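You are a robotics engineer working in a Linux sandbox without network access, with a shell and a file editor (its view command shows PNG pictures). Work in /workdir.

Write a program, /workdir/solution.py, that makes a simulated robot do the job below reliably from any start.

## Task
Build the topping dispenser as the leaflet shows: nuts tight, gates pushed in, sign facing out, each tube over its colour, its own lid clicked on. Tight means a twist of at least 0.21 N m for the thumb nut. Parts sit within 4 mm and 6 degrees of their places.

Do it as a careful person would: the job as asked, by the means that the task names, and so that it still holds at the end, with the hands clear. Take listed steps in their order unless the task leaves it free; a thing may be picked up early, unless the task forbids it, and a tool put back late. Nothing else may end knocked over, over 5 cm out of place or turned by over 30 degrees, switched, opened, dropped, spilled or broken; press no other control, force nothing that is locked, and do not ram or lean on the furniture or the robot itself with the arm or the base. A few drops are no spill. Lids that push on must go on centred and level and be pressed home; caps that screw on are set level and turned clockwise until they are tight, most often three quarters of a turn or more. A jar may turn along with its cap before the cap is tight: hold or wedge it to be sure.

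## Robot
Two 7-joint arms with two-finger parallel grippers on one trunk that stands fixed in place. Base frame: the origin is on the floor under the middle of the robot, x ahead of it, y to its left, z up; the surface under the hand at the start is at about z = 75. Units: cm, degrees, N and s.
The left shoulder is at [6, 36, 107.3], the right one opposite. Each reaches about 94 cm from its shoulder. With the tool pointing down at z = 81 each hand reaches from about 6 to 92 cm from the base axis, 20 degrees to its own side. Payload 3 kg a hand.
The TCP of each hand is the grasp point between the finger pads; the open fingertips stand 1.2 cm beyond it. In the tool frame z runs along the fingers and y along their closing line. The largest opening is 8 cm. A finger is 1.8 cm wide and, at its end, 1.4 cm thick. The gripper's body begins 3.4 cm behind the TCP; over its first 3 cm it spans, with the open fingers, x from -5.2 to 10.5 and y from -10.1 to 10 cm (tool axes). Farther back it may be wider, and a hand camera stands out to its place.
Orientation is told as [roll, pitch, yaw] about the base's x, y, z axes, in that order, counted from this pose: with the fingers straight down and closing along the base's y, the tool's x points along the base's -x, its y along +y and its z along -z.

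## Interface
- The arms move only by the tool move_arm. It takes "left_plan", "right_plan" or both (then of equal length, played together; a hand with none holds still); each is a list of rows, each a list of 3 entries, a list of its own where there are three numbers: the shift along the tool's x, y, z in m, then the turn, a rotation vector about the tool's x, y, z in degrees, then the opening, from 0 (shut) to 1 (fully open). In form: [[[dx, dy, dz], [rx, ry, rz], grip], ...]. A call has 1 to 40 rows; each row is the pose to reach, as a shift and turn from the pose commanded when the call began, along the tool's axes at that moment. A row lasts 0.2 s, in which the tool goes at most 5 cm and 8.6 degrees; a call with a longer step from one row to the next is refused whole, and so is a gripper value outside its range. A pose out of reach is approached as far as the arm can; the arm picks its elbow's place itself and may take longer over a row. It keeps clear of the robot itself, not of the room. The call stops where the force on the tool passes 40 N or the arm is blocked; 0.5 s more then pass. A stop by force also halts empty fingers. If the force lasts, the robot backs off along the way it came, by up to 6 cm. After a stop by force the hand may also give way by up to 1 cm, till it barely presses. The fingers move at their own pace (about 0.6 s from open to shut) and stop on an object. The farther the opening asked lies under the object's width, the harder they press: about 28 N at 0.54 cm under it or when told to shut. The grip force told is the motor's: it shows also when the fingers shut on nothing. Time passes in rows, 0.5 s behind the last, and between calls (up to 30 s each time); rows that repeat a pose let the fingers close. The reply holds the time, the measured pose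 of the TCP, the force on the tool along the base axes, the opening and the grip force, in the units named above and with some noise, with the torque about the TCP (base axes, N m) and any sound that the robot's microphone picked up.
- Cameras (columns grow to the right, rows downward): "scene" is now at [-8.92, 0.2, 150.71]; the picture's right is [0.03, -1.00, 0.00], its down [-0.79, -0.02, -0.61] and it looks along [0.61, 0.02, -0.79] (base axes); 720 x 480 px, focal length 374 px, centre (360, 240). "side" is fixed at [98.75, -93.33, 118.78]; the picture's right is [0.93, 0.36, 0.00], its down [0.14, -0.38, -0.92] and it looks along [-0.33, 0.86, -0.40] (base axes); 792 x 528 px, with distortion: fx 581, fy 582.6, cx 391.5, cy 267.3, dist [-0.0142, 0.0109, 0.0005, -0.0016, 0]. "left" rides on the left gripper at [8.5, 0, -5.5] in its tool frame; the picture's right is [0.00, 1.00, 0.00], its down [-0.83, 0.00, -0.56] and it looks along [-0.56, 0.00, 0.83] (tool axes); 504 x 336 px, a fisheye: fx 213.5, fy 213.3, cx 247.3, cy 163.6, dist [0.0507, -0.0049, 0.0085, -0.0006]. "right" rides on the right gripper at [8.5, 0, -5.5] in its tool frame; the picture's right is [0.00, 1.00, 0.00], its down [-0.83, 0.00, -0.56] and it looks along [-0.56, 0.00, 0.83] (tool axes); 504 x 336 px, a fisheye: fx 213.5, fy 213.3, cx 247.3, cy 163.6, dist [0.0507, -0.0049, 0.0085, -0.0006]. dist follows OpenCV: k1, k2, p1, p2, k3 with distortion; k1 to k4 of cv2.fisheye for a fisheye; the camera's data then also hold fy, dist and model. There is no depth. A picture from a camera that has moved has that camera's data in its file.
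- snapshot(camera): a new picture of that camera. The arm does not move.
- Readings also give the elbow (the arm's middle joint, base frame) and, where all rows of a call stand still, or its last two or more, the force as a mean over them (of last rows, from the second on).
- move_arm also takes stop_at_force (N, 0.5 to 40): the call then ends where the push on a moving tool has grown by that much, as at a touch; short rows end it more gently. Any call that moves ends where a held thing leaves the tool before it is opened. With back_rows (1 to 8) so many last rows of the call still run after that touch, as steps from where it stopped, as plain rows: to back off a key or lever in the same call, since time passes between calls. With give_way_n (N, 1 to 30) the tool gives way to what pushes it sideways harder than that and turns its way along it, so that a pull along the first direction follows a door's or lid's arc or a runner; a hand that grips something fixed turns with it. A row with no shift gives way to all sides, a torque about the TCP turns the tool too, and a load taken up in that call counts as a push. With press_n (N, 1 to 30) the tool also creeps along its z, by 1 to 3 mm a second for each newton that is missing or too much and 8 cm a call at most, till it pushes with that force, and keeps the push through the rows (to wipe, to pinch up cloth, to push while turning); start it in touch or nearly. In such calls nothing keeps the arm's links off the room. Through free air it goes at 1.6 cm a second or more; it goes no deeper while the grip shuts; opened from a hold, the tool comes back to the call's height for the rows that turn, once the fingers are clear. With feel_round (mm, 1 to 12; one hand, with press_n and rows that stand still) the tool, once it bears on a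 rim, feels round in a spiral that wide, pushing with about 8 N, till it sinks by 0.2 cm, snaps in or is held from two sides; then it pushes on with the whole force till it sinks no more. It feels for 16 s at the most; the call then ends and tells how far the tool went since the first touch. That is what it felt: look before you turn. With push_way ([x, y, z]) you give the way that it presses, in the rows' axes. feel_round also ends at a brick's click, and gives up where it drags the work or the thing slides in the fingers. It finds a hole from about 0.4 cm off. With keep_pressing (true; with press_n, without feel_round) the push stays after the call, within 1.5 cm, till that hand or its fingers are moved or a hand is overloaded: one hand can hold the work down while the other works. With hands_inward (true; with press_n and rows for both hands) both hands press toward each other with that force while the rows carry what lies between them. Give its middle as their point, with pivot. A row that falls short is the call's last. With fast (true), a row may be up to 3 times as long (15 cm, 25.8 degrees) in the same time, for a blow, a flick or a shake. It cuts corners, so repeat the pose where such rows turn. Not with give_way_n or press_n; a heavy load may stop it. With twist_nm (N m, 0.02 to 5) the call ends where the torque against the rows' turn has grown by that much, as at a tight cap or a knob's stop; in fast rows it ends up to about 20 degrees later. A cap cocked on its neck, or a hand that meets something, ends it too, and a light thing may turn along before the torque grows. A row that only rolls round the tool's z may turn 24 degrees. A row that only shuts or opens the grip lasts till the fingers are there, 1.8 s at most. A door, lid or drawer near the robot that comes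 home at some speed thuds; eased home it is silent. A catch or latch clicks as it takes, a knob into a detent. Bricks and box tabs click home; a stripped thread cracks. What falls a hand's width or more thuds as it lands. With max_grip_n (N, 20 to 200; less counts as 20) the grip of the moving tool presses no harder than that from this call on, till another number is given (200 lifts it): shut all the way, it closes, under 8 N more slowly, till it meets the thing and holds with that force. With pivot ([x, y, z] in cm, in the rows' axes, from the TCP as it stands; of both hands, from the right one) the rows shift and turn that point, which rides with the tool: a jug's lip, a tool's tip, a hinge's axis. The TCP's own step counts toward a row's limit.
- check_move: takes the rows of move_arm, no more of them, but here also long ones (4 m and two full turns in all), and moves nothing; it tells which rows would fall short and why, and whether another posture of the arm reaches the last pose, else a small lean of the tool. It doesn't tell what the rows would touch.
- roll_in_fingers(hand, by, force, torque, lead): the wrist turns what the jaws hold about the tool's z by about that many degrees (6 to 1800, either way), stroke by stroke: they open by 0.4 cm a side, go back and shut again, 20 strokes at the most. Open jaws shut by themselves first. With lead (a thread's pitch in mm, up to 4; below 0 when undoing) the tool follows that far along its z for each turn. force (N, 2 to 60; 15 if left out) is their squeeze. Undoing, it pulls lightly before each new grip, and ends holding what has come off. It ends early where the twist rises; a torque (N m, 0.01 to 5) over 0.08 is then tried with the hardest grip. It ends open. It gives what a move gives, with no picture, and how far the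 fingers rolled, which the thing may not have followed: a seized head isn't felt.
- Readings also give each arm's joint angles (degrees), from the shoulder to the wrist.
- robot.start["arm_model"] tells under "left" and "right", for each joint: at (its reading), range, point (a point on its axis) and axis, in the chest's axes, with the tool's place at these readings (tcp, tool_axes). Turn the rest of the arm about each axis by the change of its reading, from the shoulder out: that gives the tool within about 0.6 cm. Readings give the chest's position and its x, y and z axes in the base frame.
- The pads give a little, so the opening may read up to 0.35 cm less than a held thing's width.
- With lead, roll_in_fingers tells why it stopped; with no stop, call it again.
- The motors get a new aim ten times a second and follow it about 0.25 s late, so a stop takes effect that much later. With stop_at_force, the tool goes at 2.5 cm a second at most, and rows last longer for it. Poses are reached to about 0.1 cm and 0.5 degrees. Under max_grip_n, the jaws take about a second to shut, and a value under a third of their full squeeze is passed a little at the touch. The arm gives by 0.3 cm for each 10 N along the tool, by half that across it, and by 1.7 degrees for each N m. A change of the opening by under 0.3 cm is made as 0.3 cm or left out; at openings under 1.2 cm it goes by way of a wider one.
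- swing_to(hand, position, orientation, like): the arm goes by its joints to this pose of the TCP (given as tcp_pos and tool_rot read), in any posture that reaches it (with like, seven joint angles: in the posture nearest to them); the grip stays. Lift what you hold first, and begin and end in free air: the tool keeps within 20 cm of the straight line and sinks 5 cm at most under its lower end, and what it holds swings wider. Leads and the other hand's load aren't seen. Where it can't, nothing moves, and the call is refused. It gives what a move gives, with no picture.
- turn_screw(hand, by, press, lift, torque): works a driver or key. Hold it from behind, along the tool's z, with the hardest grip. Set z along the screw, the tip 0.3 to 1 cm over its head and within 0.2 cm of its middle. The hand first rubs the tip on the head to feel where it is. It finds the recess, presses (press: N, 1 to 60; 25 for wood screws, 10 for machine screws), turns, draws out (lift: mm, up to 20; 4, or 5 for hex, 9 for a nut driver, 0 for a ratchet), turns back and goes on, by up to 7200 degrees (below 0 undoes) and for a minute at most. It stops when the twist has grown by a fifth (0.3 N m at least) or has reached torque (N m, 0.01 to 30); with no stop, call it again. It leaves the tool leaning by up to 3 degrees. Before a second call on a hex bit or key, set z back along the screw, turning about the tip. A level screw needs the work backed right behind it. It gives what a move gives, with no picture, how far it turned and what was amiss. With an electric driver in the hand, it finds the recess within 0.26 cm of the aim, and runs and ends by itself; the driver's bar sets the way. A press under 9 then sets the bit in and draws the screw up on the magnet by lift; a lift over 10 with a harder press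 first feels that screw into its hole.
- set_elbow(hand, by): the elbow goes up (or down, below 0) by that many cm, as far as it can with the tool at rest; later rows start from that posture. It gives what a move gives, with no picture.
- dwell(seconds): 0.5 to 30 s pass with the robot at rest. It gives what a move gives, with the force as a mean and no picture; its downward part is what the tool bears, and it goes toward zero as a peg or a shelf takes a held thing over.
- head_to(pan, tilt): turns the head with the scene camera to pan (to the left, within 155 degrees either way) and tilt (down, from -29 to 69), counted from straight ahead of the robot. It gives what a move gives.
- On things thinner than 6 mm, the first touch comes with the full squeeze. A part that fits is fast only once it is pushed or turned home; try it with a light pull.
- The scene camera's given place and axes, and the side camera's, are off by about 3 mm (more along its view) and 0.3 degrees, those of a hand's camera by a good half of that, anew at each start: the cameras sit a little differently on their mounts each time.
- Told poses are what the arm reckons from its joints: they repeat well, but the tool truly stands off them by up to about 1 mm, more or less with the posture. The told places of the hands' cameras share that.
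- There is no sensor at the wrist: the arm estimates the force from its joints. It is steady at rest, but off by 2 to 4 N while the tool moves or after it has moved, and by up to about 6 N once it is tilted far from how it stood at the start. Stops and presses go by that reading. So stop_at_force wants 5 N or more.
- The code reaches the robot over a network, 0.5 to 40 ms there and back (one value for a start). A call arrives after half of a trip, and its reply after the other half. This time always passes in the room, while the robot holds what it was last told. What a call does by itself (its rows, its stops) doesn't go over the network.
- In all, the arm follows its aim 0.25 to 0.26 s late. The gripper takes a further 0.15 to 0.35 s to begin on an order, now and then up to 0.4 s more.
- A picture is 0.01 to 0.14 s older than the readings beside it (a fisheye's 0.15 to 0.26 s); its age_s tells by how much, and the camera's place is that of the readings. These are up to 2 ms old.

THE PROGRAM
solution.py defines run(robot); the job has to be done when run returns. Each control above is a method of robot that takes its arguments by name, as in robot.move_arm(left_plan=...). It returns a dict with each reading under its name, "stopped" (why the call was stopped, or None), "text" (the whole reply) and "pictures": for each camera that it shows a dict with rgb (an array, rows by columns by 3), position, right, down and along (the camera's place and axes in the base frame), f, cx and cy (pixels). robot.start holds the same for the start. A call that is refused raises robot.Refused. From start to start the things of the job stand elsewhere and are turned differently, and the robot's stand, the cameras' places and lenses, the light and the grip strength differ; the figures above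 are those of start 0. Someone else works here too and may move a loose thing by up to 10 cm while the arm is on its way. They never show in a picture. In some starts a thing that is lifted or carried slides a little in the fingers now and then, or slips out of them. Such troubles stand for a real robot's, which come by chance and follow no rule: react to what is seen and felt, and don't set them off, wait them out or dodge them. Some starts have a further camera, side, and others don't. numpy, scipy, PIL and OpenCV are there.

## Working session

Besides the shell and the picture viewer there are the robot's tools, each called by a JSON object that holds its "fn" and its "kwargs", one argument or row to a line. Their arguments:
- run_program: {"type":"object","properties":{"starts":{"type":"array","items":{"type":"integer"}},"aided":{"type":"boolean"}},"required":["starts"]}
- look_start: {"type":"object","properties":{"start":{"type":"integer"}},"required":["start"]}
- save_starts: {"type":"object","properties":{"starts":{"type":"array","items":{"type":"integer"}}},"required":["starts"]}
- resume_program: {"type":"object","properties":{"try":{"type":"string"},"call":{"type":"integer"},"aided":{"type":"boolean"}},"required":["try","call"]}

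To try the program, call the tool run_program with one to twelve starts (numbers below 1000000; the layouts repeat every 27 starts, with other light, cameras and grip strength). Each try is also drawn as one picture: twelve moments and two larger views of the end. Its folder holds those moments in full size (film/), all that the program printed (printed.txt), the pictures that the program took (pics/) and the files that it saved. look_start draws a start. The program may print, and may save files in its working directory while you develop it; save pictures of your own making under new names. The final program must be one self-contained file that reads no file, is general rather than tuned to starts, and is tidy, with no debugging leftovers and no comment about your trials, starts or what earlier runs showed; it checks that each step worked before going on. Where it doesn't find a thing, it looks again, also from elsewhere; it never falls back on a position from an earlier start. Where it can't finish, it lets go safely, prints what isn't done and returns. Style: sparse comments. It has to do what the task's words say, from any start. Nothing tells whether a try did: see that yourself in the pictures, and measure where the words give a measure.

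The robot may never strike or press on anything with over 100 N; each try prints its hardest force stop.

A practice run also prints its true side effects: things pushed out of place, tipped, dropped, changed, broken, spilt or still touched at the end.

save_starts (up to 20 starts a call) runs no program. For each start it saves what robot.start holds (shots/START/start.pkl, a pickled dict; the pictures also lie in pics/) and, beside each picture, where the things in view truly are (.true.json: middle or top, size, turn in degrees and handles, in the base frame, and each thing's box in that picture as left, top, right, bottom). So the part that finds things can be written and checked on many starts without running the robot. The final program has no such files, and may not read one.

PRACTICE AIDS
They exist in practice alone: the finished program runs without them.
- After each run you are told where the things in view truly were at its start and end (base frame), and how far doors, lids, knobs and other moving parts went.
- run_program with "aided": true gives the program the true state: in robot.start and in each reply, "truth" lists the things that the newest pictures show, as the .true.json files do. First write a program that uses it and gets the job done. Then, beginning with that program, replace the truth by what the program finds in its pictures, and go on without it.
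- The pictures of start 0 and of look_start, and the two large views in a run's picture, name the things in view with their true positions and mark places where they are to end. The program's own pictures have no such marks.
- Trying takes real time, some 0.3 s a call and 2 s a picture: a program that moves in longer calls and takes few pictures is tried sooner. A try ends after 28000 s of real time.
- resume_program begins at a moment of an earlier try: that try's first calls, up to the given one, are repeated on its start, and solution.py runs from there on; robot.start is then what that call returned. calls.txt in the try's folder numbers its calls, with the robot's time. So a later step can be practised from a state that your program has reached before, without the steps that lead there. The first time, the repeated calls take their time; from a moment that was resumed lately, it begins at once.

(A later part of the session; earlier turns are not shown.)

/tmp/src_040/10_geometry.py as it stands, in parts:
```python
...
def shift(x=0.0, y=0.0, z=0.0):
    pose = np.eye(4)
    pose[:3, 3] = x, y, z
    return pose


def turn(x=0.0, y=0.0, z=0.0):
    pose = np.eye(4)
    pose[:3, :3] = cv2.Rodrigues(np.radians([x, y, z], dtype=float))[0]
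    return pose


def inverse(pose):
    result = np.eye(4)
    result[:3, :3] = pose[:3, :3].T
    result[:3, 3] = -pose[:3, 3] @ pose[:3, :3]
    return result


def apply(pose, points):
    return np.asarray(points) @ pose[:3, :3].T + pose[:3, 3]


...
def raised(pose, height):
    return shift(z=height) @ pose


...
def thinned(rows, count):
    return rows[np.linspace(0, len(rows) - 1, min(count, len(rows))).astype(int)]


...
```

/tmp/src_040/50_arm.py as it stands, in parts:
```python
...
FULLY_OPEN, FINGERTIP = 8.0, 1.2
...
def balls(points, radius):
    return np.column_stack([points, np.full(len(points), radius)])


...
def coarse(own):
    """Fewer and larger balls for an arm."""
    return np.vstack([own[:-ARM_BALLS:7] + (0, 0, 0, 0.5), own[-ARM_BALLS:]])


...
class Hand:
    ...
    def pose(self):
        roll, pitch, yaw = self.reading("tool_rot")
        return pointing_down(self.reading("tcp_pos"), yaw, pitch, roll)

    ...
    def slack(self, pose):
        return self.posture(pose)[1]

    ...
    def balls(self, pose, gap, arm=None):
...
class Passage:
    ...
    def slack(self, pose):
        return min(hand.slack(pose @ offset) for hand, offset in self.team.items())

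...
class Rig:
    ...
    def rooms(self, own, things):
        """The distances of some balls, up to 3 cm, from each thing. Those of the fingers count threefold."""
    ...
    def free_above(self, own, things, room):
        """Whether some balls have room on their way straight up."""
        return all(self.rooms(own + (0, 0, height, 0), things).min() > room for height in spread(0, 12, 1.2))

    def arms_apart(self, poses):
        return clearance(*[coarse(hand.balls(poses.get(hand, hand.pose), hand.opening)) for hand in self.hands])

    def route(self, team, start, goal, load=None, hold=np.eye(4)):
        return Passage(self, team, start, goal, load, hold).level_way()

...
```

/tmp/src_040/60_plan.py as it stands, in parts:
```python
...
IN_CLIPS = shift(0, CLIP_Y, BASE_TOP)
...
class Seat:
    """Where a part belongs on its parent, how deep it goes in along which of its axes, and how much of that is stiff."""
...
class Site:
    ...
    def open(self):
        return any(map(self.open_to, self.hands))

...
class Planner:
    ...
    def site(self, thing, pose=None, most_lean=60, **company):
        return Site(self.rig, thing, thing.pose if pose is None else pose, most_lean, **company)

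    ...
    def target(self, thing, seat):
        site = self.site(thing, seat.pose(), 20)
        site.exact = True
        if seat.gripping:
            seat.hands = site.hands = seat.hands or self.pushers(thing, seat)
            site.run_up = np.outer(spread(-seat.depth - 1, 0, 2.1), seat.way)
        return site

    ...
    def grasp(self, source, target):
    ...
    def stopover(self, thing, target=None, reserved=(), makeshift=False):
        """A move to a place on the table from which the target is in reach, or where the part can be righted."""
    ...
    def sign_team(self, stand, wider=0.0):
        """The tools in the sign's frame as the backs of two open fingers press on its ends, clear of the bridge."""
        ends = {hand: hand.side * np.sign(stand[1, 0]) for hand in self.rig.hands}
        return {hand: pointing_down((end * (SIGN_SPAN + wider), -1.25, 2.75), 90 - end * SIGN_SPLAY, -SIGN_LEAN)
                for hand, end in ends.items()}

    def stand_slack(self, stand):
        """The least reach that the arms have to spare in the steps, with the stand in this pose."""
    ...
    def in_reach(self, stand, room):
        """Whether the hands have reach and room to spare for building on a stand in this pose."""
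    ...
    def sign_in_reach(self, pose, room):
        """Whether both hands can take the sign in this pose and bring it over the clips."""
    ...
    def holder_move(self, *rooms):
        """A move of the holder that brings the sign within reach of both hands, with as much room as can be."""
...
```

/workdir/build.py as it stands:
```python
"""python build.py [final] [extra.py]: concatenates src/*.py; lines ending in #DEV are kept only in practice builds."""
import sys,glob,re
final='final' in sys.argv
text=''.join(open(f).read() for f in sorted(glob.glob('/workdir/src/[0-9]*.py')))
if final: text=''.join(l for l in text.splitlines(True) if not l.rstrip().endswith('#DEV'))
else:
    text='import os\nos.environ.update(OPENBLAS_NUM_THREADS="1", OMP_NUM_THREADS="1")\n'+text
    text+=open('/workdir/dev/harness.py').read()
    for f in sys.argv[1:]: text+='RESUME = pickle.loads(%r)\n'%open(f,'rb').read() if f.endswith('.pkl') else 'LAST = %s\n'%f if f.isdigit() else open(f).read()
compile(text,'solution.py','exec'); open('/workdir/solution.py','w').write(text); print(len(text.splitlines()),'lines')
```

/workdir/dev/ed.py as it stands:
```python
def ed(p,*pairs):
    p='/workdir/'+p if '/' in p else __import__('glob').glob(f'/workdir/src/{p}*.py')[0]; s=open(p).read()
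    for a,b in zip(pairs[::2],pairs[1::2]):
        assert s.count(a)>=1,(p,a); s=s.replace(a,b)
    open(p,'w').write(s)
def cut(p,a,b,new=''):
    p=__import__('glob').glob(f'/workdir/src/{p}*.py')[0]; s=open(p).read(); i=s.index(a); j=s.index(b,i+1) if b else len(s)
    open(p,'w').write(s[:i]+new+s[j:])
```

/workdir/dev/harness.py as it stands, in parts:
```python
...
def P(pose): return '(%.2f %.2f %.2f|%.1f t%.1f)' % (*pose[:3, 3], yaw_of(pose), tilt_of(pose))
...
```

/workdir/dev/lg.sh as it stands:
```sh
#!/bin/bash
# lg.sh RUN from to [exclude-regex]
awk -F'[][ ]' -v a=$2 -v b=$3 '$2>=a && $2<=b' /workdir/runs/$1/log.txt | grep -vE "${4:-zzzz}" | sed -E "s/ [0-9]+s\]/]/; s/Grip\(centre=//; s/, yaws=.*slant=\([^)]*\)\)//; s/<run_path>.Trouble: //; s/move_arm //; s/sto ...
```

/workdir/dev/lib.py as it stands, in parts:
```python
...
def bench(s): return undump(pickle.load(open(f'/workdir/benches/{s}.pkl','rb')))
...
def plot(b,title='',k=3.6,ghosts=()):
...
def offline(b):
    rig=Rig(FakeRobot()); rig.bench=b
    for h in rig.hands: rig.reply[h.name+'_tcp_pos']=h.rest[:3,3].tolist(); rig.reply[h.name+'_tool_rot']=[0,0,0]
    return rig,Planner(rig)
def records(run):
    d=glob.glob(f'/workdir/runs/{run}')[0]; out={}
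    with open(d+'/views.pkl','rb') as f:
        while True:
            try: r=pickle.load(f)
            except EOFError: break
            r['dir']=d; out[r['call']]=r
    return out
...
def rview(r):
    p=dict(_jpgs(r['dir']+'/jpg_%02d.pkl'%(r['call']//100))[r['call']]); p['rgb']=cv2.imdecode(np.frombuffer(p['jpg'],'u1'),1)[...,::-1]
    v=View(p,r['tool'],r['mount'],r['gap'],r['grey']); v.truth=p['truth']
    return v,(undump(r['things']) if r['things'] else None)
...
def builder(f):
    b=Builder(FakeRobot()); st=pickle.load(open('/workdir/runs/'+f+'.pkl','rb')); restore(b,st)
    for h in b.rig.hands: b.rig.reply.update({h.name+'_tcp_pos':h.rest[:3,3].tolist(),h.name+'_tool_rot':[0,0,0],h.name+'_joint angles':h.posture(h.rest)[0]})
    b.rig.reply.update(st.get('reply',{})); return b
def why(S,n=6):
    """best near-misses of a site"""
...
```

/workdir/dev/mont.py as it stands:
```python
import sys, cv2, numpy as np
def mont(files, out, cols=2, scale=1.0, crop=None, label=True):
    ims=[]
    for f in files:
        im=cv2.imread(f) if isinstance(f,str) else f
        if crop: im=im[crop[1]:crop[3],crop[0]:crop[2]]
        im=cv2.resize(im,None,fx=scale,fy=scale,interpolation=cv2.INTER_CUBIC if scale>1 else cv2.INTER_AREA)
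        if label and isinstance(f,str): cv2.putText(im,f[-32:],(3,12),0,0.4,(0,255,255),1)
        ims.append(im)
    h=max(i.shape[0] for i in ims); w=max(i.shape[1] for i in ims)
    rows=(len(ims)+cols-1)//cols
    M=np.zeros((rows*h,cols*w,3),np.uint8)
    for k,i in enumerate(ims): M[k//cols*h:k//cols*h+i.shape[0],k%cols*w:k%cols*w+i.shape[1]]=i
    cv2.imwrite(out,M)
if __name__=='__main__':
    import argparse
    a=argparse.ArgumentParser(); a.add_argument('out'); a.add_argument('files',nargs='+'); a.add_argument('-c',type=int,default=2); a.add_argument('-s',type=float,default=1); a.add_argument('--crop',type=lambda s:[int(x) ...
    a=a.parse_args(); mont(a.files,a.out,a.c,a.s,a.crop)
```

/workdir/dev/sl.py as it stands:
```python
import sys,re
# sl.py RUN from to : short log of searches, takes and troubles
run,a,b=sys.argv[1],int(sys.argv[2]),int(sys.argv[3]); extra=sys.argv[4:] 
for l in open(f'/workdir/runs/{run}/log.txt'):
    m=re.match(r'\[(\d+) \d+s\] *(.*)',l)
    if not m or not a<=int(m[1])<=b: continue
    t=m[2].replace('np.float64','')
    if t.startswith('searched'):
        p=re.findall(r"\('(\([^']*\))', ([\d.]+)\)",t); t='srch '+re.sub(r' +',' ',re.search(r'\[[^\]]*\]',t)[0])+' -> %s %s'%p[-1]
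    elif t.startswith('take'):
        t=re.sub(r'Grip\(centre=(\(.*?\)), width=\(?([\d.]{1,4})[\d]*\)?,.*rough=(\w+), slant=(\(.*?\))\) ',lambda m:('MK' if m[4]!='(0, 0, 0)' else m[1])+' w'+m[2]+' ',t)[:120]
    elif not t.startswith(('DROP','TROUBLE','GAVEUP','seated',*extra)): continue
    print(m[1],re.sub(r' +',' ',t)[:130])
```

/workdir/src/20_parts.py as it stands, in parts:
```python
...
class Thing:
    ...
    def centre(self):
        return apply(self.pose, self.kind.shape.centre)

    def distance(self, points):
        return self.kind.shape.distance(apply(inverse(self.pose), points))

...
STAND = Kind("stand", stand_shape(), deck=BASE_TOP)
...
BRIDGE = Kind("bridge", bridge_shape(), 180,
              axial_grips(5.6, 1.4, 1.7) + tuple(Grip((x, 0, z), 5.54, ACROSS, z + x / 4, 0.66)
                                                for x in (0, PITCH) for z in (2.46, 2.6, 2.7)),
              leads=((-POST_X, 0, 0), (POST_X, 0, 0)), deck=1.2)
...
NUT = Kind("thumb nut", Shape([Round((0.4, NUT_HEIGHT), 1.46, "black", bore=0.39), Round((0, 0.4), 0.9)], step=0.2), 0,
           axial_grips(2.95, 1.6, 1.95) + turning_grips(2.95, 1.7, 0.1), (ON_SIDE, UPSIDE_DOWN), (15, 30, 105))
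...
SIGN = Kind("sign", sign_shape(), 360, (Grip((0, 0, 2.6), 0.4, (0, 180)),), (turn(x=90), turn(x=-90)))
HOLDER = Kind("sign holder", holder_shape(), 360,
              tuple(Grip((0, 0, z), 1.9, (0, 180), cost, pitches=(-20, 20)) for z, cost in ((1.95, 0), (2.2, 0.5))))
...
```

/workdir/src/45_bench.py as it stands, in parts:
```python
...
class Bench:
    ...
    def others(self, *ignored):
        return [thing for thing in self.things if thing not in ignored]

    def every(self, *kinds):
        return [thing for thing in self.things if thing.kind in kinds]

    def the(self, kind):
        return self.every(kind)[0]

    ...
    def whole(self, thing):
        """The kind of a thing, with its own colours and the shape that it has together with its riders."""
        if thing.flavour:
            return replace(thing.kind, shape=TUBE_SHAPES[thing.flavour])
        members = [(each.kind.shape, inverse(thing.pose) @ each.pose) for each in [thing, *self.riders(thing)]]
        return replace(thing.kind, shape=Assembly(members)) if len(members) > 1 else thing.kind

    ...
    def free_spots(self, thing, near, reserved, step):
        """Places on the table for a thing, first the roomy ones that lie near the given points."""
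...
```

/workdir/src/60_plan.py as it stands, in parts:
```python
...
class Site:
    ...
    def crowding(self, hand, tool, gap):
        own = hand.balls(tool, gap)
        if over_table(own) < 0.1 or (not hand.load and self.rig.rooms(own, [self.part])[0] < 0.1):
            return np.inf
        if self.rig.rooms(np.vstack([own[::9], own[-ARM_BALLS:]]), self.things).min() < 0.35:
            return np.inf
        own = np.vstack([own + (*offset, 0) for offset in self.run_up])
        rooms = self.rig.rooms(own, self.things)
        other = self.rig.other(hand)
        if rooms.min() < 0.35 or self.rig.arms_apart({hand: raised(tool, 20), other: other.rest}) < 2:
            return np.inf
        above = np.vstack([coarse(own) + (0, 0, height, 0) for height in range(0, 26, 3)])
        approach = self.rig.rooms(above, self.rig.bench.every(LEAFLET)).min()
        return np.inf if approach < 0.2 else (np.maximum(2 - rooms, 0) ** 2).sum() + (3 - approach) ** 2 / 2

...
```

```bash
cd /workdir && cat > /tmp/d.py <<'E'
exec(open('dev/lib.py').read())
R=records('040_start3'); r=R[600]; v,b=rview(r)
rig,pl=offline(b); h=rig.hands[0]
tool=r['tool'].copy(); print(P(tool), tool[:3,:3].round(2))
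for z in (81,80,79.44,78,76.6):
    tool[2,3]=z; own=h.balls(tool,4.6); th=[b.wall,*b.things]
    rr=rig.rooms(own,th)
    print(z,[(t.kind.name,round(x,2), apply(inverse(tool),own[np.argmin(t.distance(own[:,:3])-own[:,3]),:3]).round(1).tolist()) for t,x in zip(th,rr) if x<2.9])
for t in b.things:
    if np.linalg.norm(t.centre[:2]-(67,29))<25: print(t.kind.name,P(t.pose))
E
python /tmp/d.py
```

```text
(67.21 29.68 80.46|44.9 t159.7) [[ 0.66  0.71 -0.24]
 [ 0.66 -0.71 -0.25]
 [-0.35  0.   -0.94]]
81 [('stand', np.float64(1.12), [-5.1, 1.5, -4.1]), ('bridge', np.float64(0.67), [-4.4, 1.5, -4.1])]
80 [('stand', np.float64(1.12), [-5.1, 1.5, -4.1]), ('bridge', np.float64(-0.23), [-5.1, 1.5, -4.1])]
79.44 [('stand', np.float64(0.81), [-5.1, 1.5, -4.1]), ('bridge', np.float64(-0.24), [-5.1, 1.5, -4.1])]
78 [('stand', np.float64(0.59), [-5.1, 1.5, -4.1]), ('rack', np.float64(2.83), [-0.9, -3.7, 1.2]), ('bridge', np.float64(0.02), [-5.1, 1.5, -5.0]), ('valve body', np.float64(2.3), [-2.2, -8.0, -3.5]), ('thumb nut', np.float64(2.36), [0.5, 2.3, 1.2]), ('slide gate', np.float64(2.88), [-0.4, -10.0, -3.5])]
76.6 [('stand', np.float64(0.59), [-0.9, 3.7, 1.2]), ('rack', np.float64(1.59), [1.3, -10.0, -3.5]), ('bridge', np.float64(0.45), [-5.1, 1.5, -5.9]), ('valve body', np.float64(1.17), [-2.2, -8.0, -3.5]), ('thumb nut', np.float64(2.35), [0.0, 2.3, 0.4]), ('slide gate', np.float64(2.65), [-1.3, -10.0, -3.5])]
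stand (63.90 10.61 75.00|81.5 t0.0)
rack (53.97 39.41 75.00|90.1 t0.0)
bridge (63.24 10.71 84.40|81.4 t0.0)
crumb tray (63.13 10.76 76.60|81.1 t0.0)
cup (64.30 18.27 77.00|81.1 t0.0)
valve body (58.04 31.29 75.65|-89.7 t0.0)
valve body (83.05 40.74 75.00|-111.8 t0.0)
cup (63.13 10.76 77.00|81.1 t0.0)
tube (68.21 47.07 75.00|-0.0 t0.0)
thumb nut (67.18 29.57 75.00|0.0 t0.0)
slide gate (56.39 37.77 77.75|160.3 t0.0)
```

View /tmp/m.png

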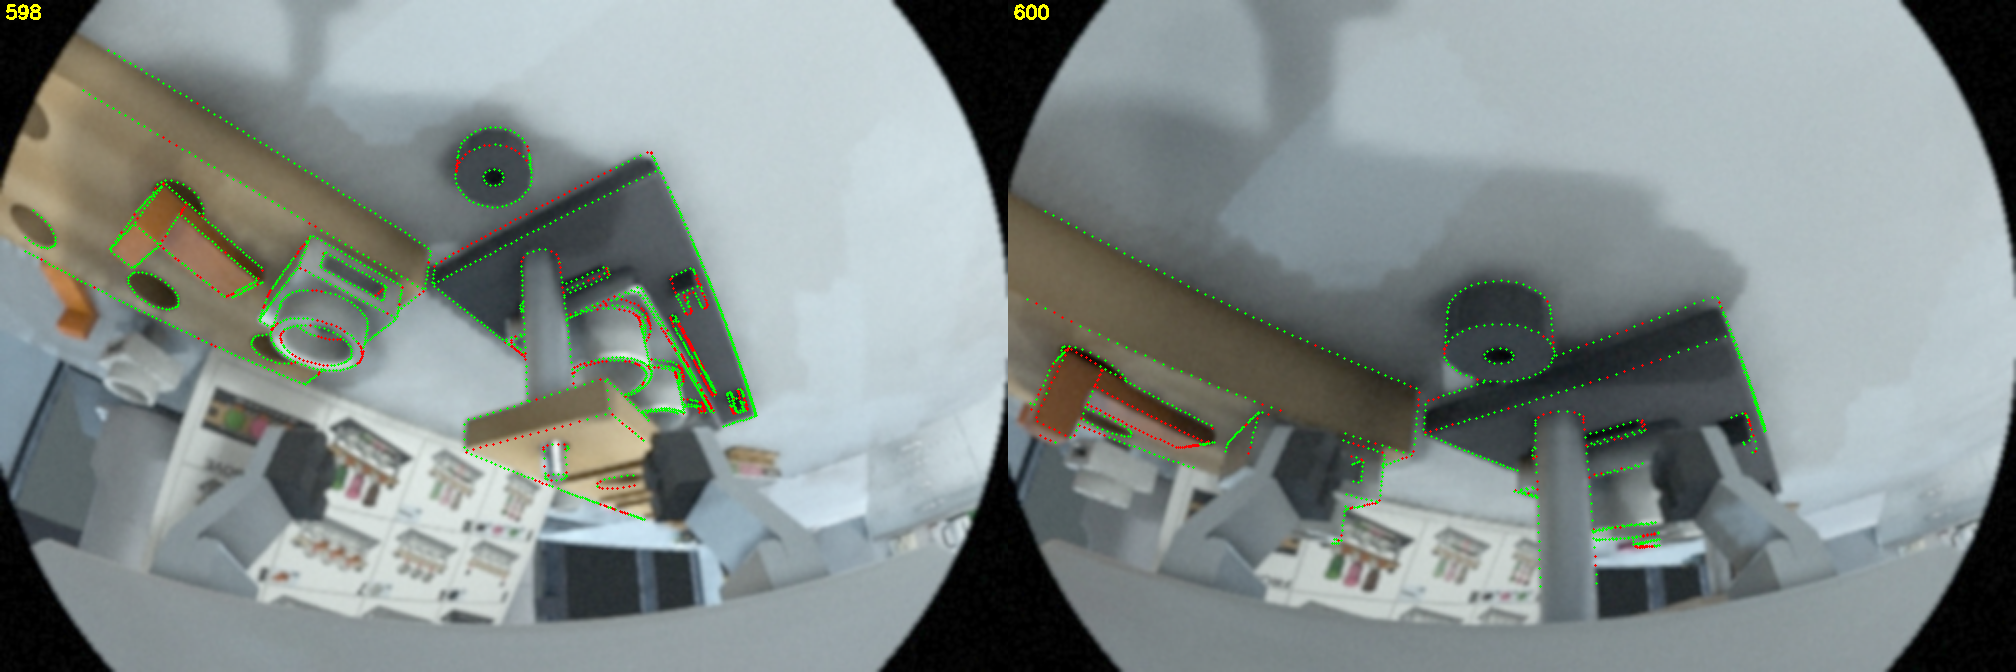

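```bash
cd /workdir && cat > /tmp/e.py <<'E'
exec(open('dev/ed.py').read())
ed('60', '''        above = np.vstack([coarse(own) + (0, 0, height, 0) for height in range(0, 26, 3)])
''','''        if not self.rig.free_above(own, [thing for thing in self.things if thing.centre[2] > tool[2, 3]], 0.2):
            return np.inf
        above = np.vstack([coarse(own) + (0, 0, height, 0) for height in range(0, 26, 3)])
''')
E
python /tmp/e.py; cat > /tmp/d.py <<'E'
exec(open('dev/lib.py').read())
R=records('040_start3'); r=R[600]; v,b=rview(r)
rig,pl=offline(b); nut=[t for t in b.every(NUT) if not t.parent][0]
for n in b.every(NUT): print(P(n.pose),n.parent)
t=time.time(); g=pl.grasp(pl.site(nut),pl.target(nut,Seat(b.the(BRIDGE),shift(14,0,1.2),1.12))); print(g and (g.cost,g.grip,P(nut.pose@g.take)),time.time()-t)
t=time.time(); g=pl.stopover(nut,pl.target(nut,Seat(b.the(BRIDGE),shift(14,0,1.2),1.12))); print(g and (g.cost,g.grip,P(nut.pose@g.take)),time.time()-t)
B=builder('040_start17/state_21'); pl=B.planner; b=B.bench; h=b.the(HOLDER)
print(P(h.pose),P(b.the(STAND).pose)); why(pl.site(h),3)
t=time.time(); print(pl.holder_move(1.5,.9,.4),time.time()-t)
cv2.imwrite('/tmp/m.png',plot(b,k=6))
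E
python /tmp/d.py; python dev/sl.py 040_start17 1400 1500 | cut -c1-200 | head -30
```

```text
(61.16 -3.14 85.60|81.4 t0.0) None
(67.18 29.57 75.00|0.0 t0.0) None
(np.float64(0.9526210871697842), Grip(centre=(0, 0, 1.95), width=2.95, yaws=(0,), cost=0.3, play=1.6, pitches=(-180, 180), rough=False, slant=(0, 0, 0)), '(61.16 -3.14 87.55|111.4 t180.0)') 1.8275213241577148
(np.float64(1.2093851413439787), Grip(centre=(0, 0, 1.95), width=2.95, yaws=(0,), cost=0.3, play=1.6, pitches=(-180, 180), rough=False, slant=(0, 0, 0)), '(61.16 -3.14 87.55|111.4 t180.0)') 15.615016222000122
(61.14 41.70 75.00|0.0 t0.0) (58.48 -0.30 75.00|-107.7 t0.0)
sign holder (61.14 41.70 75.00|0.0 t0.0) 12 open
   left [0.  0.  2.2] y0 p0 lean0 yaw180 
   left [0.  0.  2.2] y0 p10 lean10 yaw180 
   left [0.  0.  2.2] y0 p15 lean15 yaw180 
None 7.134447336196899
1424 TROUBLE there is no way to take the sign holder
1440 srch [61.19 41.7 75.78] -> (61.16 41.69 75.00|-179.8 t0.0) 0.51
1461 TROUBLE there is no way to take the sign holder
1478 srch [61.16 41.67 75.78] -> (61.19 41.70 75.00|-179.9 t0.0) 0.52
1498 TROUBLE there is no way to take the sign holder
```

View /tmp/m.png

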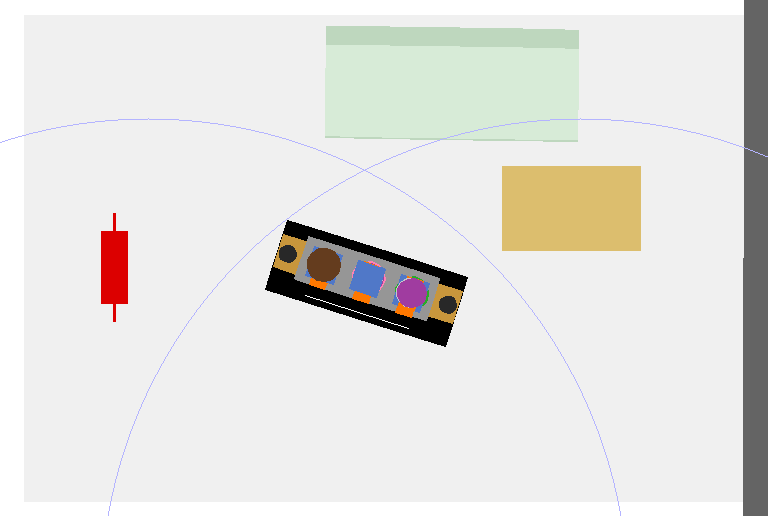

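```bash
cd /workdir && cat > /tmp/d.py <<'E'
exec(open('dev/lib.py').read())
R=records('040_start3'); r=R[600]; v,b=rview(r)
rig,pl=offline(b); nut=[t for t in b.every(NUT)][1]
t=time.time(); g=pl.grasp(pl.site(nut),pl.target(nut,Seat(b.the(BRIDGE),shift(14,0,1.2),1.12))); print(g and (g.cost,g.grip,P(nut.pose@g.take)),time.time()-t)
B=builder('040_start17/state_21'); self=pl=B.planner; b=B.bench
holder, stand = self.bench.the(HOLDER), self.bench.the(STAND).pose
source, sign = self.site(holder), inverse(holder.pose) @ self.bench.the(SIGN).pose
print(P(sign), b.the(SIGN).parent and b.the(SIGN).parent.kind.name)
skin = thinned(self.bench.whole(holder).shape.skin, 150)
turns = [turn(z=90 * np.sign(stand[1, 0]) + yaw) for yaw in sorted(range(-40, 41, 8), key=abs)]
points = [point for point in self.bench.free_spots(holder, [holder.centre], (), 1.5) if all(np.linalg.norm(point - hand.shoulder) < 95 for hand in self.rig.hands)]
print(len(points)); n=0
for point,rotation in itertools.product(points,turns):
    pose=shift(*point)@rotation
    if self.sign_in_reach(pose@sign,.4):
        n+=1
        if n<6: print(P(pose), self.grasp(source,self.site(holder,pose)))
print(n)
E
python /tmp/d.py; W=200 dev/lg.sh 040_start17 1405 1424 | grep -E "label|refit (sign)"
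```

```text
None 0.42678189277648926
(-0.04 0.00 0.60|-0.0 t0.0) sign holder
1213
0
[1424] refit sign holder (61.19 41.70 75.00|0.1 t0.0) [ 0.05 -0.01 0. 0. 0. 0.1 ] 0.50
[1424] labels [(0.4868124835167402), (-0.3480755838813464)]
[1424] refit sign (61.30 41.69 75.60|0.1 t0.0) [ 0.15 -0. 0. -0. 0. -0.03] 0.40
```

```bash
cd /workdir && grep -E "GAVEUP|STEP| stand \(|draw " runs/040_start17/log.txt | grep -v refit | cut -c1-170 | head -24; cat >> /tmp/d.py <<'E'
pose=shift(45,3,75)@turn(z=-106)@sign
st=stand; sg=b.the(SIGN)
things = [self.bench.wall, *self.bench.others(sg, self.bench.the(HOLDER))]
for x in (40,43,46,49):
  pose=shift(x,3,75)@turn(z=-98)@sign
  tools = {hand: pose @ offset for hand, offset in self.sign_team(stand, 1).items()}
  print(x,[round(hand.slack(raised(tool, height)),1) for hand, tool in tools.items() for height in (0, 6)],[self.rig.rooms(hand.balls(tool, FULLY_OPEN), things).min() for hand, tool in tools.items()],self.rig.arms_apart(tools), self.rig.route(self.sign_team(stand), raised(pose, 2), raised(stand @ IN_CLIPS, 3), sg) is not None)
print(self.stand_slack(stand), self.in_reach(stand,.5), min(p[0] for p in points))
E
python /tmp/d.py | tail -5
```

```text
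[0 0s] STEP 0 finding the parts
[33 175s] STEP 1 stand
[33 284s]  stand (61.63 -4.76 75.00|-95.4 t0.0) [('towed', 1, '(52.81 16.67 75.00|-151.2 t0.0)'), ('swung', -1, '(46.50 -5.98 75.00|120.0 t0.0)')] ['sign holder', 'green 
[66 488s]  stand (61.64 -4.79 75.00|-95.4 t0.0) [('towed', 1, '(52.82 16.66 75.00|-151.2 t0.0)'), ('swung', -1, '(46.50 -5.98 75.00|120.0 t0.0)')] ['sign holder', 'green 
[134 746s]  stand (61.63 -4.82 75.00|-95.4 t0.0) [('towed', 1, '(52.81 16.67 75.00|-151.2 t0.0)'), ('swung', -1, '(46.50 -5.98 75.00|120.0 t0.0)')] ['slide gate', 'cup', 
[190 997s]  stand (61.64 -4.82 75.00|-95.4 t0.0) [('towed', 1, '(52.82 16.65 75.00|-151.2 t0.0)'), ('swung', -1, '(46.50 -5.98 75.00|120.0 t0.0)')] ['cup', 'cup']
[244 1214s]  stand (61.63 -4.82 75.00|-95.4 t0.0) [('towed', 1, '(52.82 16.65 75.00|-151.2 t0.0)'), ('swung', -1, '(46.50 -5.98 75.00|120.0 t0.0)')] ['cup']
[266 1265s]   draw towed left (61.70 -4.73 75.00|-95.4 t0.0) (52.82 16.65 75.00|-151.2 t0.0) 1.77
[267 1269s] GAVEUP a move was stopped: stopped in row 13 (left hand): the held thing left the tool; the commanded pose is now the measured one
[268 1272s] STEP 2 crumb tray
[333 1514s] STEP 3 cup
[357 1574s] STEP 4 cup
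[379 1620s] STEP 5 cup
[402 1681s] STEP 6 bridge
[459 1792s] STEP 7 thumb nut
[523 2046s] STEP 8 thumb nut
[622 2433s] STEP 9 valve body
[690 2645s] STEP 10 valve body
[748 2833s] STEP 11 valve body
[813 2976s] STEP 12 slide gate
[899 3345s] STEP 13 slide gate
[1018 3916s] STEP 14 slide gate
[1096 4362s] STEP 15 tube
[1150 4502s] STEP 16 tube
40 [np.float64(-13.5), np.float64(-9.5), np.float64(-6.9), np.float64(-3.2)] [np.float64(3.0), np.float64(3.0)] 8.078074079296849 False
43 [np.float64(-12.7), np.float64(-9.0), np.float64(-6.8), np.float64(-3.4)] [np.float64(3.0), np.float64(3.0)] 8.078074079296849 False
46 [np.float64(-11.8), np.float64(-8.5), np.float64(-6.6), np.float64(-3.3)] [np.float64(3.0), np.float64(3.0)] 8.078074079296849 False
49 [np.float64(-10.9), np.float64(-7.9), np.float64(-6.2), np.float64(-3.2)] [np.float64(3.0), np.float64(3.0)] 8.078074079296849 False
-8.446057026304848 False 28.055864257499486
```

```bash
cd /workdir && cat dev/x_drop.py | cut -c1-220 && python build.py final && grep -n -A8 "def inspect" solution.py && python build.py dev/x_drop.py && rm -rf /tmp/src_041 && cp -r src /tmp/src_041
```

```text
# practice only: lets go of carried parts on purpose, to exercise the recovery
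_play, _travel, _persist = Rig.play, Rig.travel, Builder.persist
_D = dict(done=[], armed=False, rng=None)
ATTEMPTS = 5
def _dtravel(self, hand, goal, opening=None):
    if _D['rng'] is None: _D['rng'] = np.random.default_rng(int(abs(self.robot.start['left_tcp_pos'][1] * 100) + hand.grey[0] * 1000) + globals().get('SALT', 0))
    if hand.load and hand.load not in _D['done'] and apart(hand.pose, goal)[0] > 8:
        _D['done'].append(hand.load); _D['armed'] = _D['rng'].random() < 0.7
    try: return _travel(self, hand, goal, opening)
    finally: _D['armed'] = False
def _dplay(self, paths, **o):
    if _D['armed']:
        _D['armed'] = False; (hand, path), = paths.items(); k = int(_D['rng'].integers(0, min(max(len(path) - 3, 1), 11)))
        plan = self.plans({hand: path[:k + 5]})
        for row in plan[hand.name + '_plan'][k:]: row[2] = min((hand.gap + 1.5) / 8, 1.)
        self.call('move_arm', **plan); at = path[min(k + 1, len(path) - 1)] @ hand.hold
        log('DROP', hand.load.kind.name, k, P(at))
        return _play(self, {hand: [hand.pose] * 3}, max_grip_n=GENTLE)
    return _play(self, paths, **o)
def _dpersist(self, step):
    try: return _persist(self, step)
    except Exception as e:
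        log('GAVEUP', e)
        for t in set(self.rig.lost):
            if t.kind in SMALL and t in self.bench.things: t.parent = self.bench.wall
        self.rig.lost.clear(); self.withdraw()
        if self.planner is None: raise
_fit = Builder.fit
def _dfit(self, kind, place, parent, *a, **o):
    if (parent is STAND or parent in self.fitted) and ((kind, place) in self.fitted or any(not t.parent for t in self.bench.every(kind))): _fit(self, kind, place, parent, *a, **o)
Rig.play, Rig.travel, Builder.persist, Builder.fit = _dplay, _dtravel, _dpersist, _dfit
2814 lines
2146:        def inspect(guess, closely=False):
2147-            if closely or all(np.linalg.norm(guess.centre - place) > 10 for place in visited):
2148-                visited.append(guess.centre)
2149-                fresh = self.look_round(self.nearer_hand(guess.centre), guess.centre, closely)
2150-                self.check_neighbours(guess.centre, fresh, known)
2151-                views.extend(view.without(known) for view in fresh)
2152-            return bench.best_near(guess, views, known)
2153-
2154-        def credit(found):
2961 lines
```

```bash
cd /workdir && sed -i 's/^    try: return _persist(self, step)/    globals()["ATTEMPTS"] = 14 if getattr(step, "__name__", "") == "place_stand" else 5\n    try: return _persist(self, step)/' dev/x_drop.py && python build.py dev/x_drop.py
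```

```text
2962 lines
```

{"fn": "run_program", "kwargs": {
  "starts": [2,4]
}}

```text
start 2: the program ran to its end; ended at 3792 s after 1528 calls; force stops 0; side effects: none; picture: runs/041_start2/film.png
truly, at the start (base frame, cm): dispenser stand middle [69.0, -0.2, 80.9], turned 87.0 degrees; crumb tray middle [91.9, -23.6, 75.8], turned 122.0 degrees; dispenser bridge middle [57.5, 2.9, 75.8], turned 90.0 degrees; topping sign middle [74.3, -29.6, 76.9], turned 62.0 degrees; topping cup middle [58.5, -41.5, 76.6], turned -127.0 degrees; valve body middle [75.5, 23.3, 77.4], turned -170.0 degrees; slide gate middle [80.5, 26.9, 76.3], turned -102.0 degrees; chocolate chip tube middle [43.3, 51.5, 79.6], turned -75.0 degrees; topping cup middle [81.9, 6.3, 76.6], turned -176.0 degrees; valve body middle [46.3, 43.5, 77.7], turned 92.0 degrees; slide gate middle [86.4, 50.5, 76.3], turned -169.0 degrees; sprinkle tube middle [89.8, 35.0, 79.6], turned -22.0 degrees; topping cup middle [43.3, -32.5, 76.6], turned 101.0 degrees; valve body middle [74.6, 35.5, 77.7], turned -105.0 degrees; slide gate middle [84.1, 20.2, 76.3], turned -64.0 degrees; pistachio tube middle [55.9, 54.1, 79.6], turned 82.0 degrees
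truly, at the end (base frame, cm): dispenser stand middle [64.5, 0.1, 80.9], turned 90.0 degrees; crumb tray middle [63.9, 0.2, 77.4], turned 90.0 degrees; dispenser bridge middle [63.8, 0.2, 85.2], turned 90.0 degrees; topping sign middle [69.4, 0.1, 77.9], turned 90.0 degrees; topping cup middle [63.8, -7.4, 78.6], turned -41.0 degrees; valve body middle [63.9, 7.8, 86.1], turned 90.0 degrees; slide gate middle [64.6, 0.1, 87.4], turned 89.0 degrees; chocolate chip tube middle [63.9, -7.6, 92.1], turned -157.0 degrees; topping cup middle [64.0, 7.9, 78.6], turned 170.0 degrees; valve body middle [63.8, -7.5, 86.1], turned -90.0 degrees; slide gate middle [64.6, 7.8, 87.4], turned 90.0 degrees; sprinkle tube middle [63.9, 0.1, 92.1], turned -51.0 degrees; topping cup middle [63.7, 0.3, 78.6], turned 132.0 degrees; valve body middle [63.9, 0.1, 86.1], turned -91.0 degrees; slide gate middle [64.5, -7.5, 87.4], turned 90.0 degrees; pistachio tube middle [63.9, 7.8, 92.1], turned -68.0 degrees

start 4: the program ran to its end; ended at 6068 s after 2415 calls; force stops 1, the hardest at 40 N; side effects: none; picture: runs/041_start4/film.png
truly, at the start (base frame, cm): dispenser stand middle [67.5, -17.6, 80.9], turned -97.0 degrees; crumb tray middle [53.1, 24.1, 75.8], turned 11.0 degrees; dispenser bridge middle [80.7, -17.8, 75.8], turned -92.0 degrees; topping sign middle [68.5, 9.9, 76.9], turned -94.0 degrees; topping cup middle [70.3, 26.9, 76.6], turned -10.0 degrees; valve body middle [70.3, -39.3, 78.3], turned -92.0 degrees; slide gate middle [46.3, -20.0, 76.3], turned 97.0 degrees; chocolate chip tube middle [63.4, -66.2, 79.6], turned 19.0 degrees; topping cup middle [42.8, 0.6, 76.6], turned -96.0 degrees; valve body middle [74.7, -70.0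, 77.7], turned 34.0 degrees; slide gate middle [39.5, -24.4, 76.3], turned -6.0 degrees; sprinkle tube middle [78.3, -39.5, 80.3], turned -92.0 degrees; topping cup middle [76.4, 19.0, 76.6], turned 176.0 degrees; valve body middle [39.9, -40.7, 77.7], turned 21.0 degrees; slide gate middle [44.2, -32.6, 76.3], turned 4.0 degrees; pistachio tube middle [90.6, -57.5, 79.6], turned -17.0 degrees
truly, at the end (base frame, cm): dispenser stand middle [63.1, 7.0, 80.9], turned 80.0 degrees; crumb tray middle [62.4, 7.1, 77.4], turned 80.0 degrees; dispenser bridge middle [62.4, 7.2, 85.2], turned -100.0 degrees; topping sign middle [67.9, 6.2, 77.9], turned 80.0 degrees; topping cup middle [63.6, 14.5, 78.6], turned 131.0 degrees; valve body middle [63.8, 14.6, 86.1], turned -101.0 degrees; slide gate middle [61.6, -0.4, 87.4], turned 79.0 degrees; chocolate chip tube middle [60.9, -0.3, 92.1], turned 98.0 degrees; topping cup middle [61.1, -0.4, 78.6], turned -77.0 degrees; valve body middle [61.0, -0.3, 86.1], turned -100.0 degrees; slide gate middle [63.0, 7.0, 87.4], turned 80.0 degrees; sprinkle tube middle [62.3, 7.1, 92.1], turned -41.0 degrees; topping cup middle [63.7, 8.6, 79.0], turned -107.0 degrees; valve body middle [62.3, 7.1, 86.1], turned 80.0 degrees; slide gate middle [64.4, 14.4, 87.4], turned 79.0 degrees; pistachio tube middle [63.8, 14.5, 92.1], turned 25.0 degrees
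```

```bash
cd /workdir; for s in 2 4; do echo == $s; grep -E "DROP|GAVEUP|TROUBLE" runs/041_start$s/log.txt | grep -v "has slipped" | cut -c1-150; done
```

```text
== 2
[48 126s] DROP bridge 10 (69.70 -22.99 86.01|40.9 t0.1)
[156 442s] DROP crumb tray 1 (87.63 -20.19 80.80|116.5 t0.2)
[212 577s] DROP cup 9 (55.45 -12.61 82.17|78.6 t0.1)
[267 704s] DROP cup 6 (57.37 -9.95 84.62|81.3 t0.0)
[330 848s] DROP cup 8 (65.96 8.79 85.00|82.7 t0.0)
[395 996s] TROUBLE the fingers met something over the bridge
[514 1419s] TROUBLE there is no way to take the thumb nut
[569 1522s] DROP thumb nut 3 (61.27 48.85 78.88|-148.7 t0.4)
[662 1865s] DROP valve body 3 (76.53 29.42 81.71|-125.8 t0.3)
[689 1924s] DROP valve body 1 (47.86 38.92 81.56|91.9 t0.1)
[997 3059s] DROP slide gate 0 (81.01 44.13 77.28|-154.0 t0.2)
[1097 3521s] DROP tube 6 (53.79 42.68 82.13|-87.7 t0.0)
[1241 3897s] DROP pink lid 8 (53.31 -18.83 81.88|63.4 t0.3)
[1356 4264s] DROP sign holder 2 (63.92 -30.95 77.46|73.8 t0.3)
[1406 4395s] TROUBLE the fingers met something over the sign holder
== 4
[48 134s] DROP sign holder 7 (44.39 -4.48 80.01|111.4 t0.1)
[177 581s] DROP bridge 1 (79.25 -19.69 84.18|85.9 t0.6)
[241 745s] DROP pink lid 7 (61.48 12.95 82.65|50.9 t0.3)
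[306 885s] DROP green lid 6 (69.95 -15.13 86.02|-18.0 t0.2)
[377 1020s] DROP cup 8 (43.07 30.40 80.03|-2.5 t0.1)
[413 1118s] TROUBLE a move was stopped: stopped in row 17 (right hand): the held thing left the tool; the commanded pose is now the measured one
[607 1534s] DROP cup 0 (44.27 2.21 82.17|61.5 t0.4)
[674 1665s] TROUBLE the cup has met something before its seat
[711 1718s] TROUBLE the cup has met something before its seat
[743 1769s] TROUBLE the cup has met something before its seat
[779 1819s] TROUBLE the cup has met something before its seat
[814 1868s] TROUBLE the cup has met something before its seat
[814 1868s] GAVEUP the cup has met something before its seat
[861 2022s] TROUBLE the cup doesn't go home
[994 2419s] TROUBLE there is no way to take the thumb nut
[1059 2626s] TROUBLE there is no way to take the thumb nut
[1135 2897s] TROUBLE the thumb nut can't be found
[1212 3173s] TROUBLE there is no way to take the thumb nut
[1294 3469s] TROUBLE there is no way to take the thumb nut
[1294 3469s] GAVEUP there is no way to take the thumb nut
[1306 3495s] DROP valve body 0 (42.11 -40.25 78.53|22.9 t0.3)
[1336 3569s] DROP valve body 7 (64.42 -14.71 83.17|82.9 t0.1)
[1375 3691s] DROP valve body 1 (73.60 -64.23 78.88|37.9 t0.2)
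[1572 4202s] TROUBLE the camera can't make out the valve body
[1647 4384s] DROP slide gate 0 (48.27 -18.34 78.92|95.9 t0.4)
[1741 4827s] DROP slide gate 1 (44.37 -24.87 78.82|-0.1 t0.5)
[1858 5453s] DROP slide gate 7 (38.54 0.10 79.07|31.4 t0.1)
[1963 5685s] TROUBLE a move was stopped: stopped in row 1 (right hand): the force on the tool passed its limit at 40 N (the readings are from after th
[2093 6209s] DROP tube 1 (85.56 -54.06 78.40|-76.6 t0.4)
[2293 6857s] TROUBLE the fingers met something beside the sign
[2350 7053s] TROUBLE there is no way to take the sign holder
[2367 7097s] TROUBLE there is no way to take the sign holder
[2383 7142s] TROUBLE there is no way to take the sign holder
[2397 7188s] TROUBLE there is no way to take the sign holder
[2414 7238s] TROUBLE there is no way to take the sign holder
[2414 7238s] GAVEUP there is no way to take the sign holder
```

```bash
cd /workdir && python dev/sl.py 041_start4 370 900 seated draw | cut -c1-190 | head -70
```

```text
377 DROP cup 8 (43.07 30.40 80.03|-2.5 t0.1)
378 TROUBLE the cup has slipped
399 srch [36.34 32.64 76.58] -> (40.72 27.32 78.55|-0.0 t180.0) 0.3
405 srch [48.33 28.55 76.98] -> (48.11 28.56 79.03|118.0 t179.0) 0.7
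411 draw towed right (67.43 -17.59 75.00|-97.5 t0.0) (73.31 32.77 75.00|-134.8 t0.0) 1.78
413 TROUBLE a move was stopped: stopped in row 17 (right hand): the held thing left the tool; the commanded pose is now the measured o
428 srch [ 67.43 -17.59 80.83] -> (78.79 -19.15 75.00|-109.2 t0.0) 0.04
434 srch [ 78.92 -19.22 80.83] -> (79.71 -19.18 75.00|-101.0 t0.0) 0.04
434 srch [ 80.16 -14.87 80.83] -> (81.57 -21.23 75.00|-94.5 t0.0) 0.04
440 srch [ 72.54 -28.82 80.83] -> (60.72 -48.49 75.00|-95.0 t0.0) 0.06
467 srch [65.04 33.55 80.83] -> (65.00 33.57 75.00|-104.7 t0.0) 0.58
475 srch [ 72.03 -13.06 77.54] -> (76.00 -18.57 75.00|-0.0 t0.0) 0.0
502 srch [70.4 36. 77.28] -> (70.32 35.90 76.89|67.4 t6.1) 0.73
502 take crumb tray (45.39 26.67 75.00|30.0 t0.0) left (0, 3.6, 2.15) w0.3 lean 0 7.86
518 take green lid (70.32 35.90 76.89|67.4 t6.1) left (0, 0, 1.7) w5.6 lean 6 1.31
541 draw towed left (64.98 33.59 75.00|-104.7 t0.0) (66.29 40.90 75.00|-106.6 t0.0) 1.78
557 draw swung left (65.72 40.53 75.00|-107.3 t0.0) (60.74 7.56 75.00|90.0 t0.0) 1.78
571 take crumb tray (60.35 -18.34 75.00|150.0 t0.0) right (0, 3.6, 2.15) w0.3 lean 0 3.13
595 seated [-0.01 -0.04 0.08 0.96 0.53 0.36] 0.55
595 take cup (42.82 0.61 75.00|0.0 t0.0) right (0, 0, 2.95) w4.9 lean 0 1.01
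607 DROP cup 0 (44.27 2.21 82.17|61.5 t0.4)
608 TROUBLE the cup has slipped
625 srch [53.36 7.26 76.59] -> (57.51 8.71 75.00|0.0 t0.0) 0.27
631 srch [43.01 0.25 76.58] -> (42.96 0.24 75.00|0.0 t0.0) 0.66
631 take cup (42.96 0.24 75.00|0.0 t0.0) right (0, 0, 2.95) w4.9 lean 0 1.00
657 seated [-0.03 -0.05 0.06 0.15 0.23 0. ] 0.71
657 take cup (48.49 14.61 75.00|0.0 t0.0) left (0, 0, 2.95) w4.9 lean 0 0.74
674 TROUBLE the cup has met something before its seat
692 take cup (78.37 5.64 75.00|0.0 t0.0) left (0, 0, 2.95) w4.9 lean 0 0.96
711 TROUBLE the cup has met something before its seat
727 take cup (78.37 5.64 75.00|0.0 t0.0) left (0, 0, 2.95) w4.9 lean 0 0.96
743 TROUBLE the cup has met something before its seat
760 take cup (78.37 5.64 75.00|0.0 t0.0) left (0, 0, 2.95) w4.9 lean 0 0.96
779 TROUBLE the cup has met something before its seat
796 take cup (78.37 5.64 75.00|0.0 t0.0) left (0, 0, 2.95) w4.9 lean 0 0.96
814 TROUBLE the cup has met something before its seat
814 GAVEUP the cup has met something before its seat
822 take cup (78.37 5.64 75.00|0.0 t0.0) left (0, 0, 2.95) w4.9 lean 0 1.33
861 TROUBLE the cup doesn't go home
879 take cup (48.38 17.67 75.00|0.0 t0.0) left (0, 0, 3.25) w4.9 lean 10 1.22
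881 take cup (47.00 16.83 75.00|0.0 t0.0) left (0, 0, 3.25) w4.9 lean 10 1.22
```

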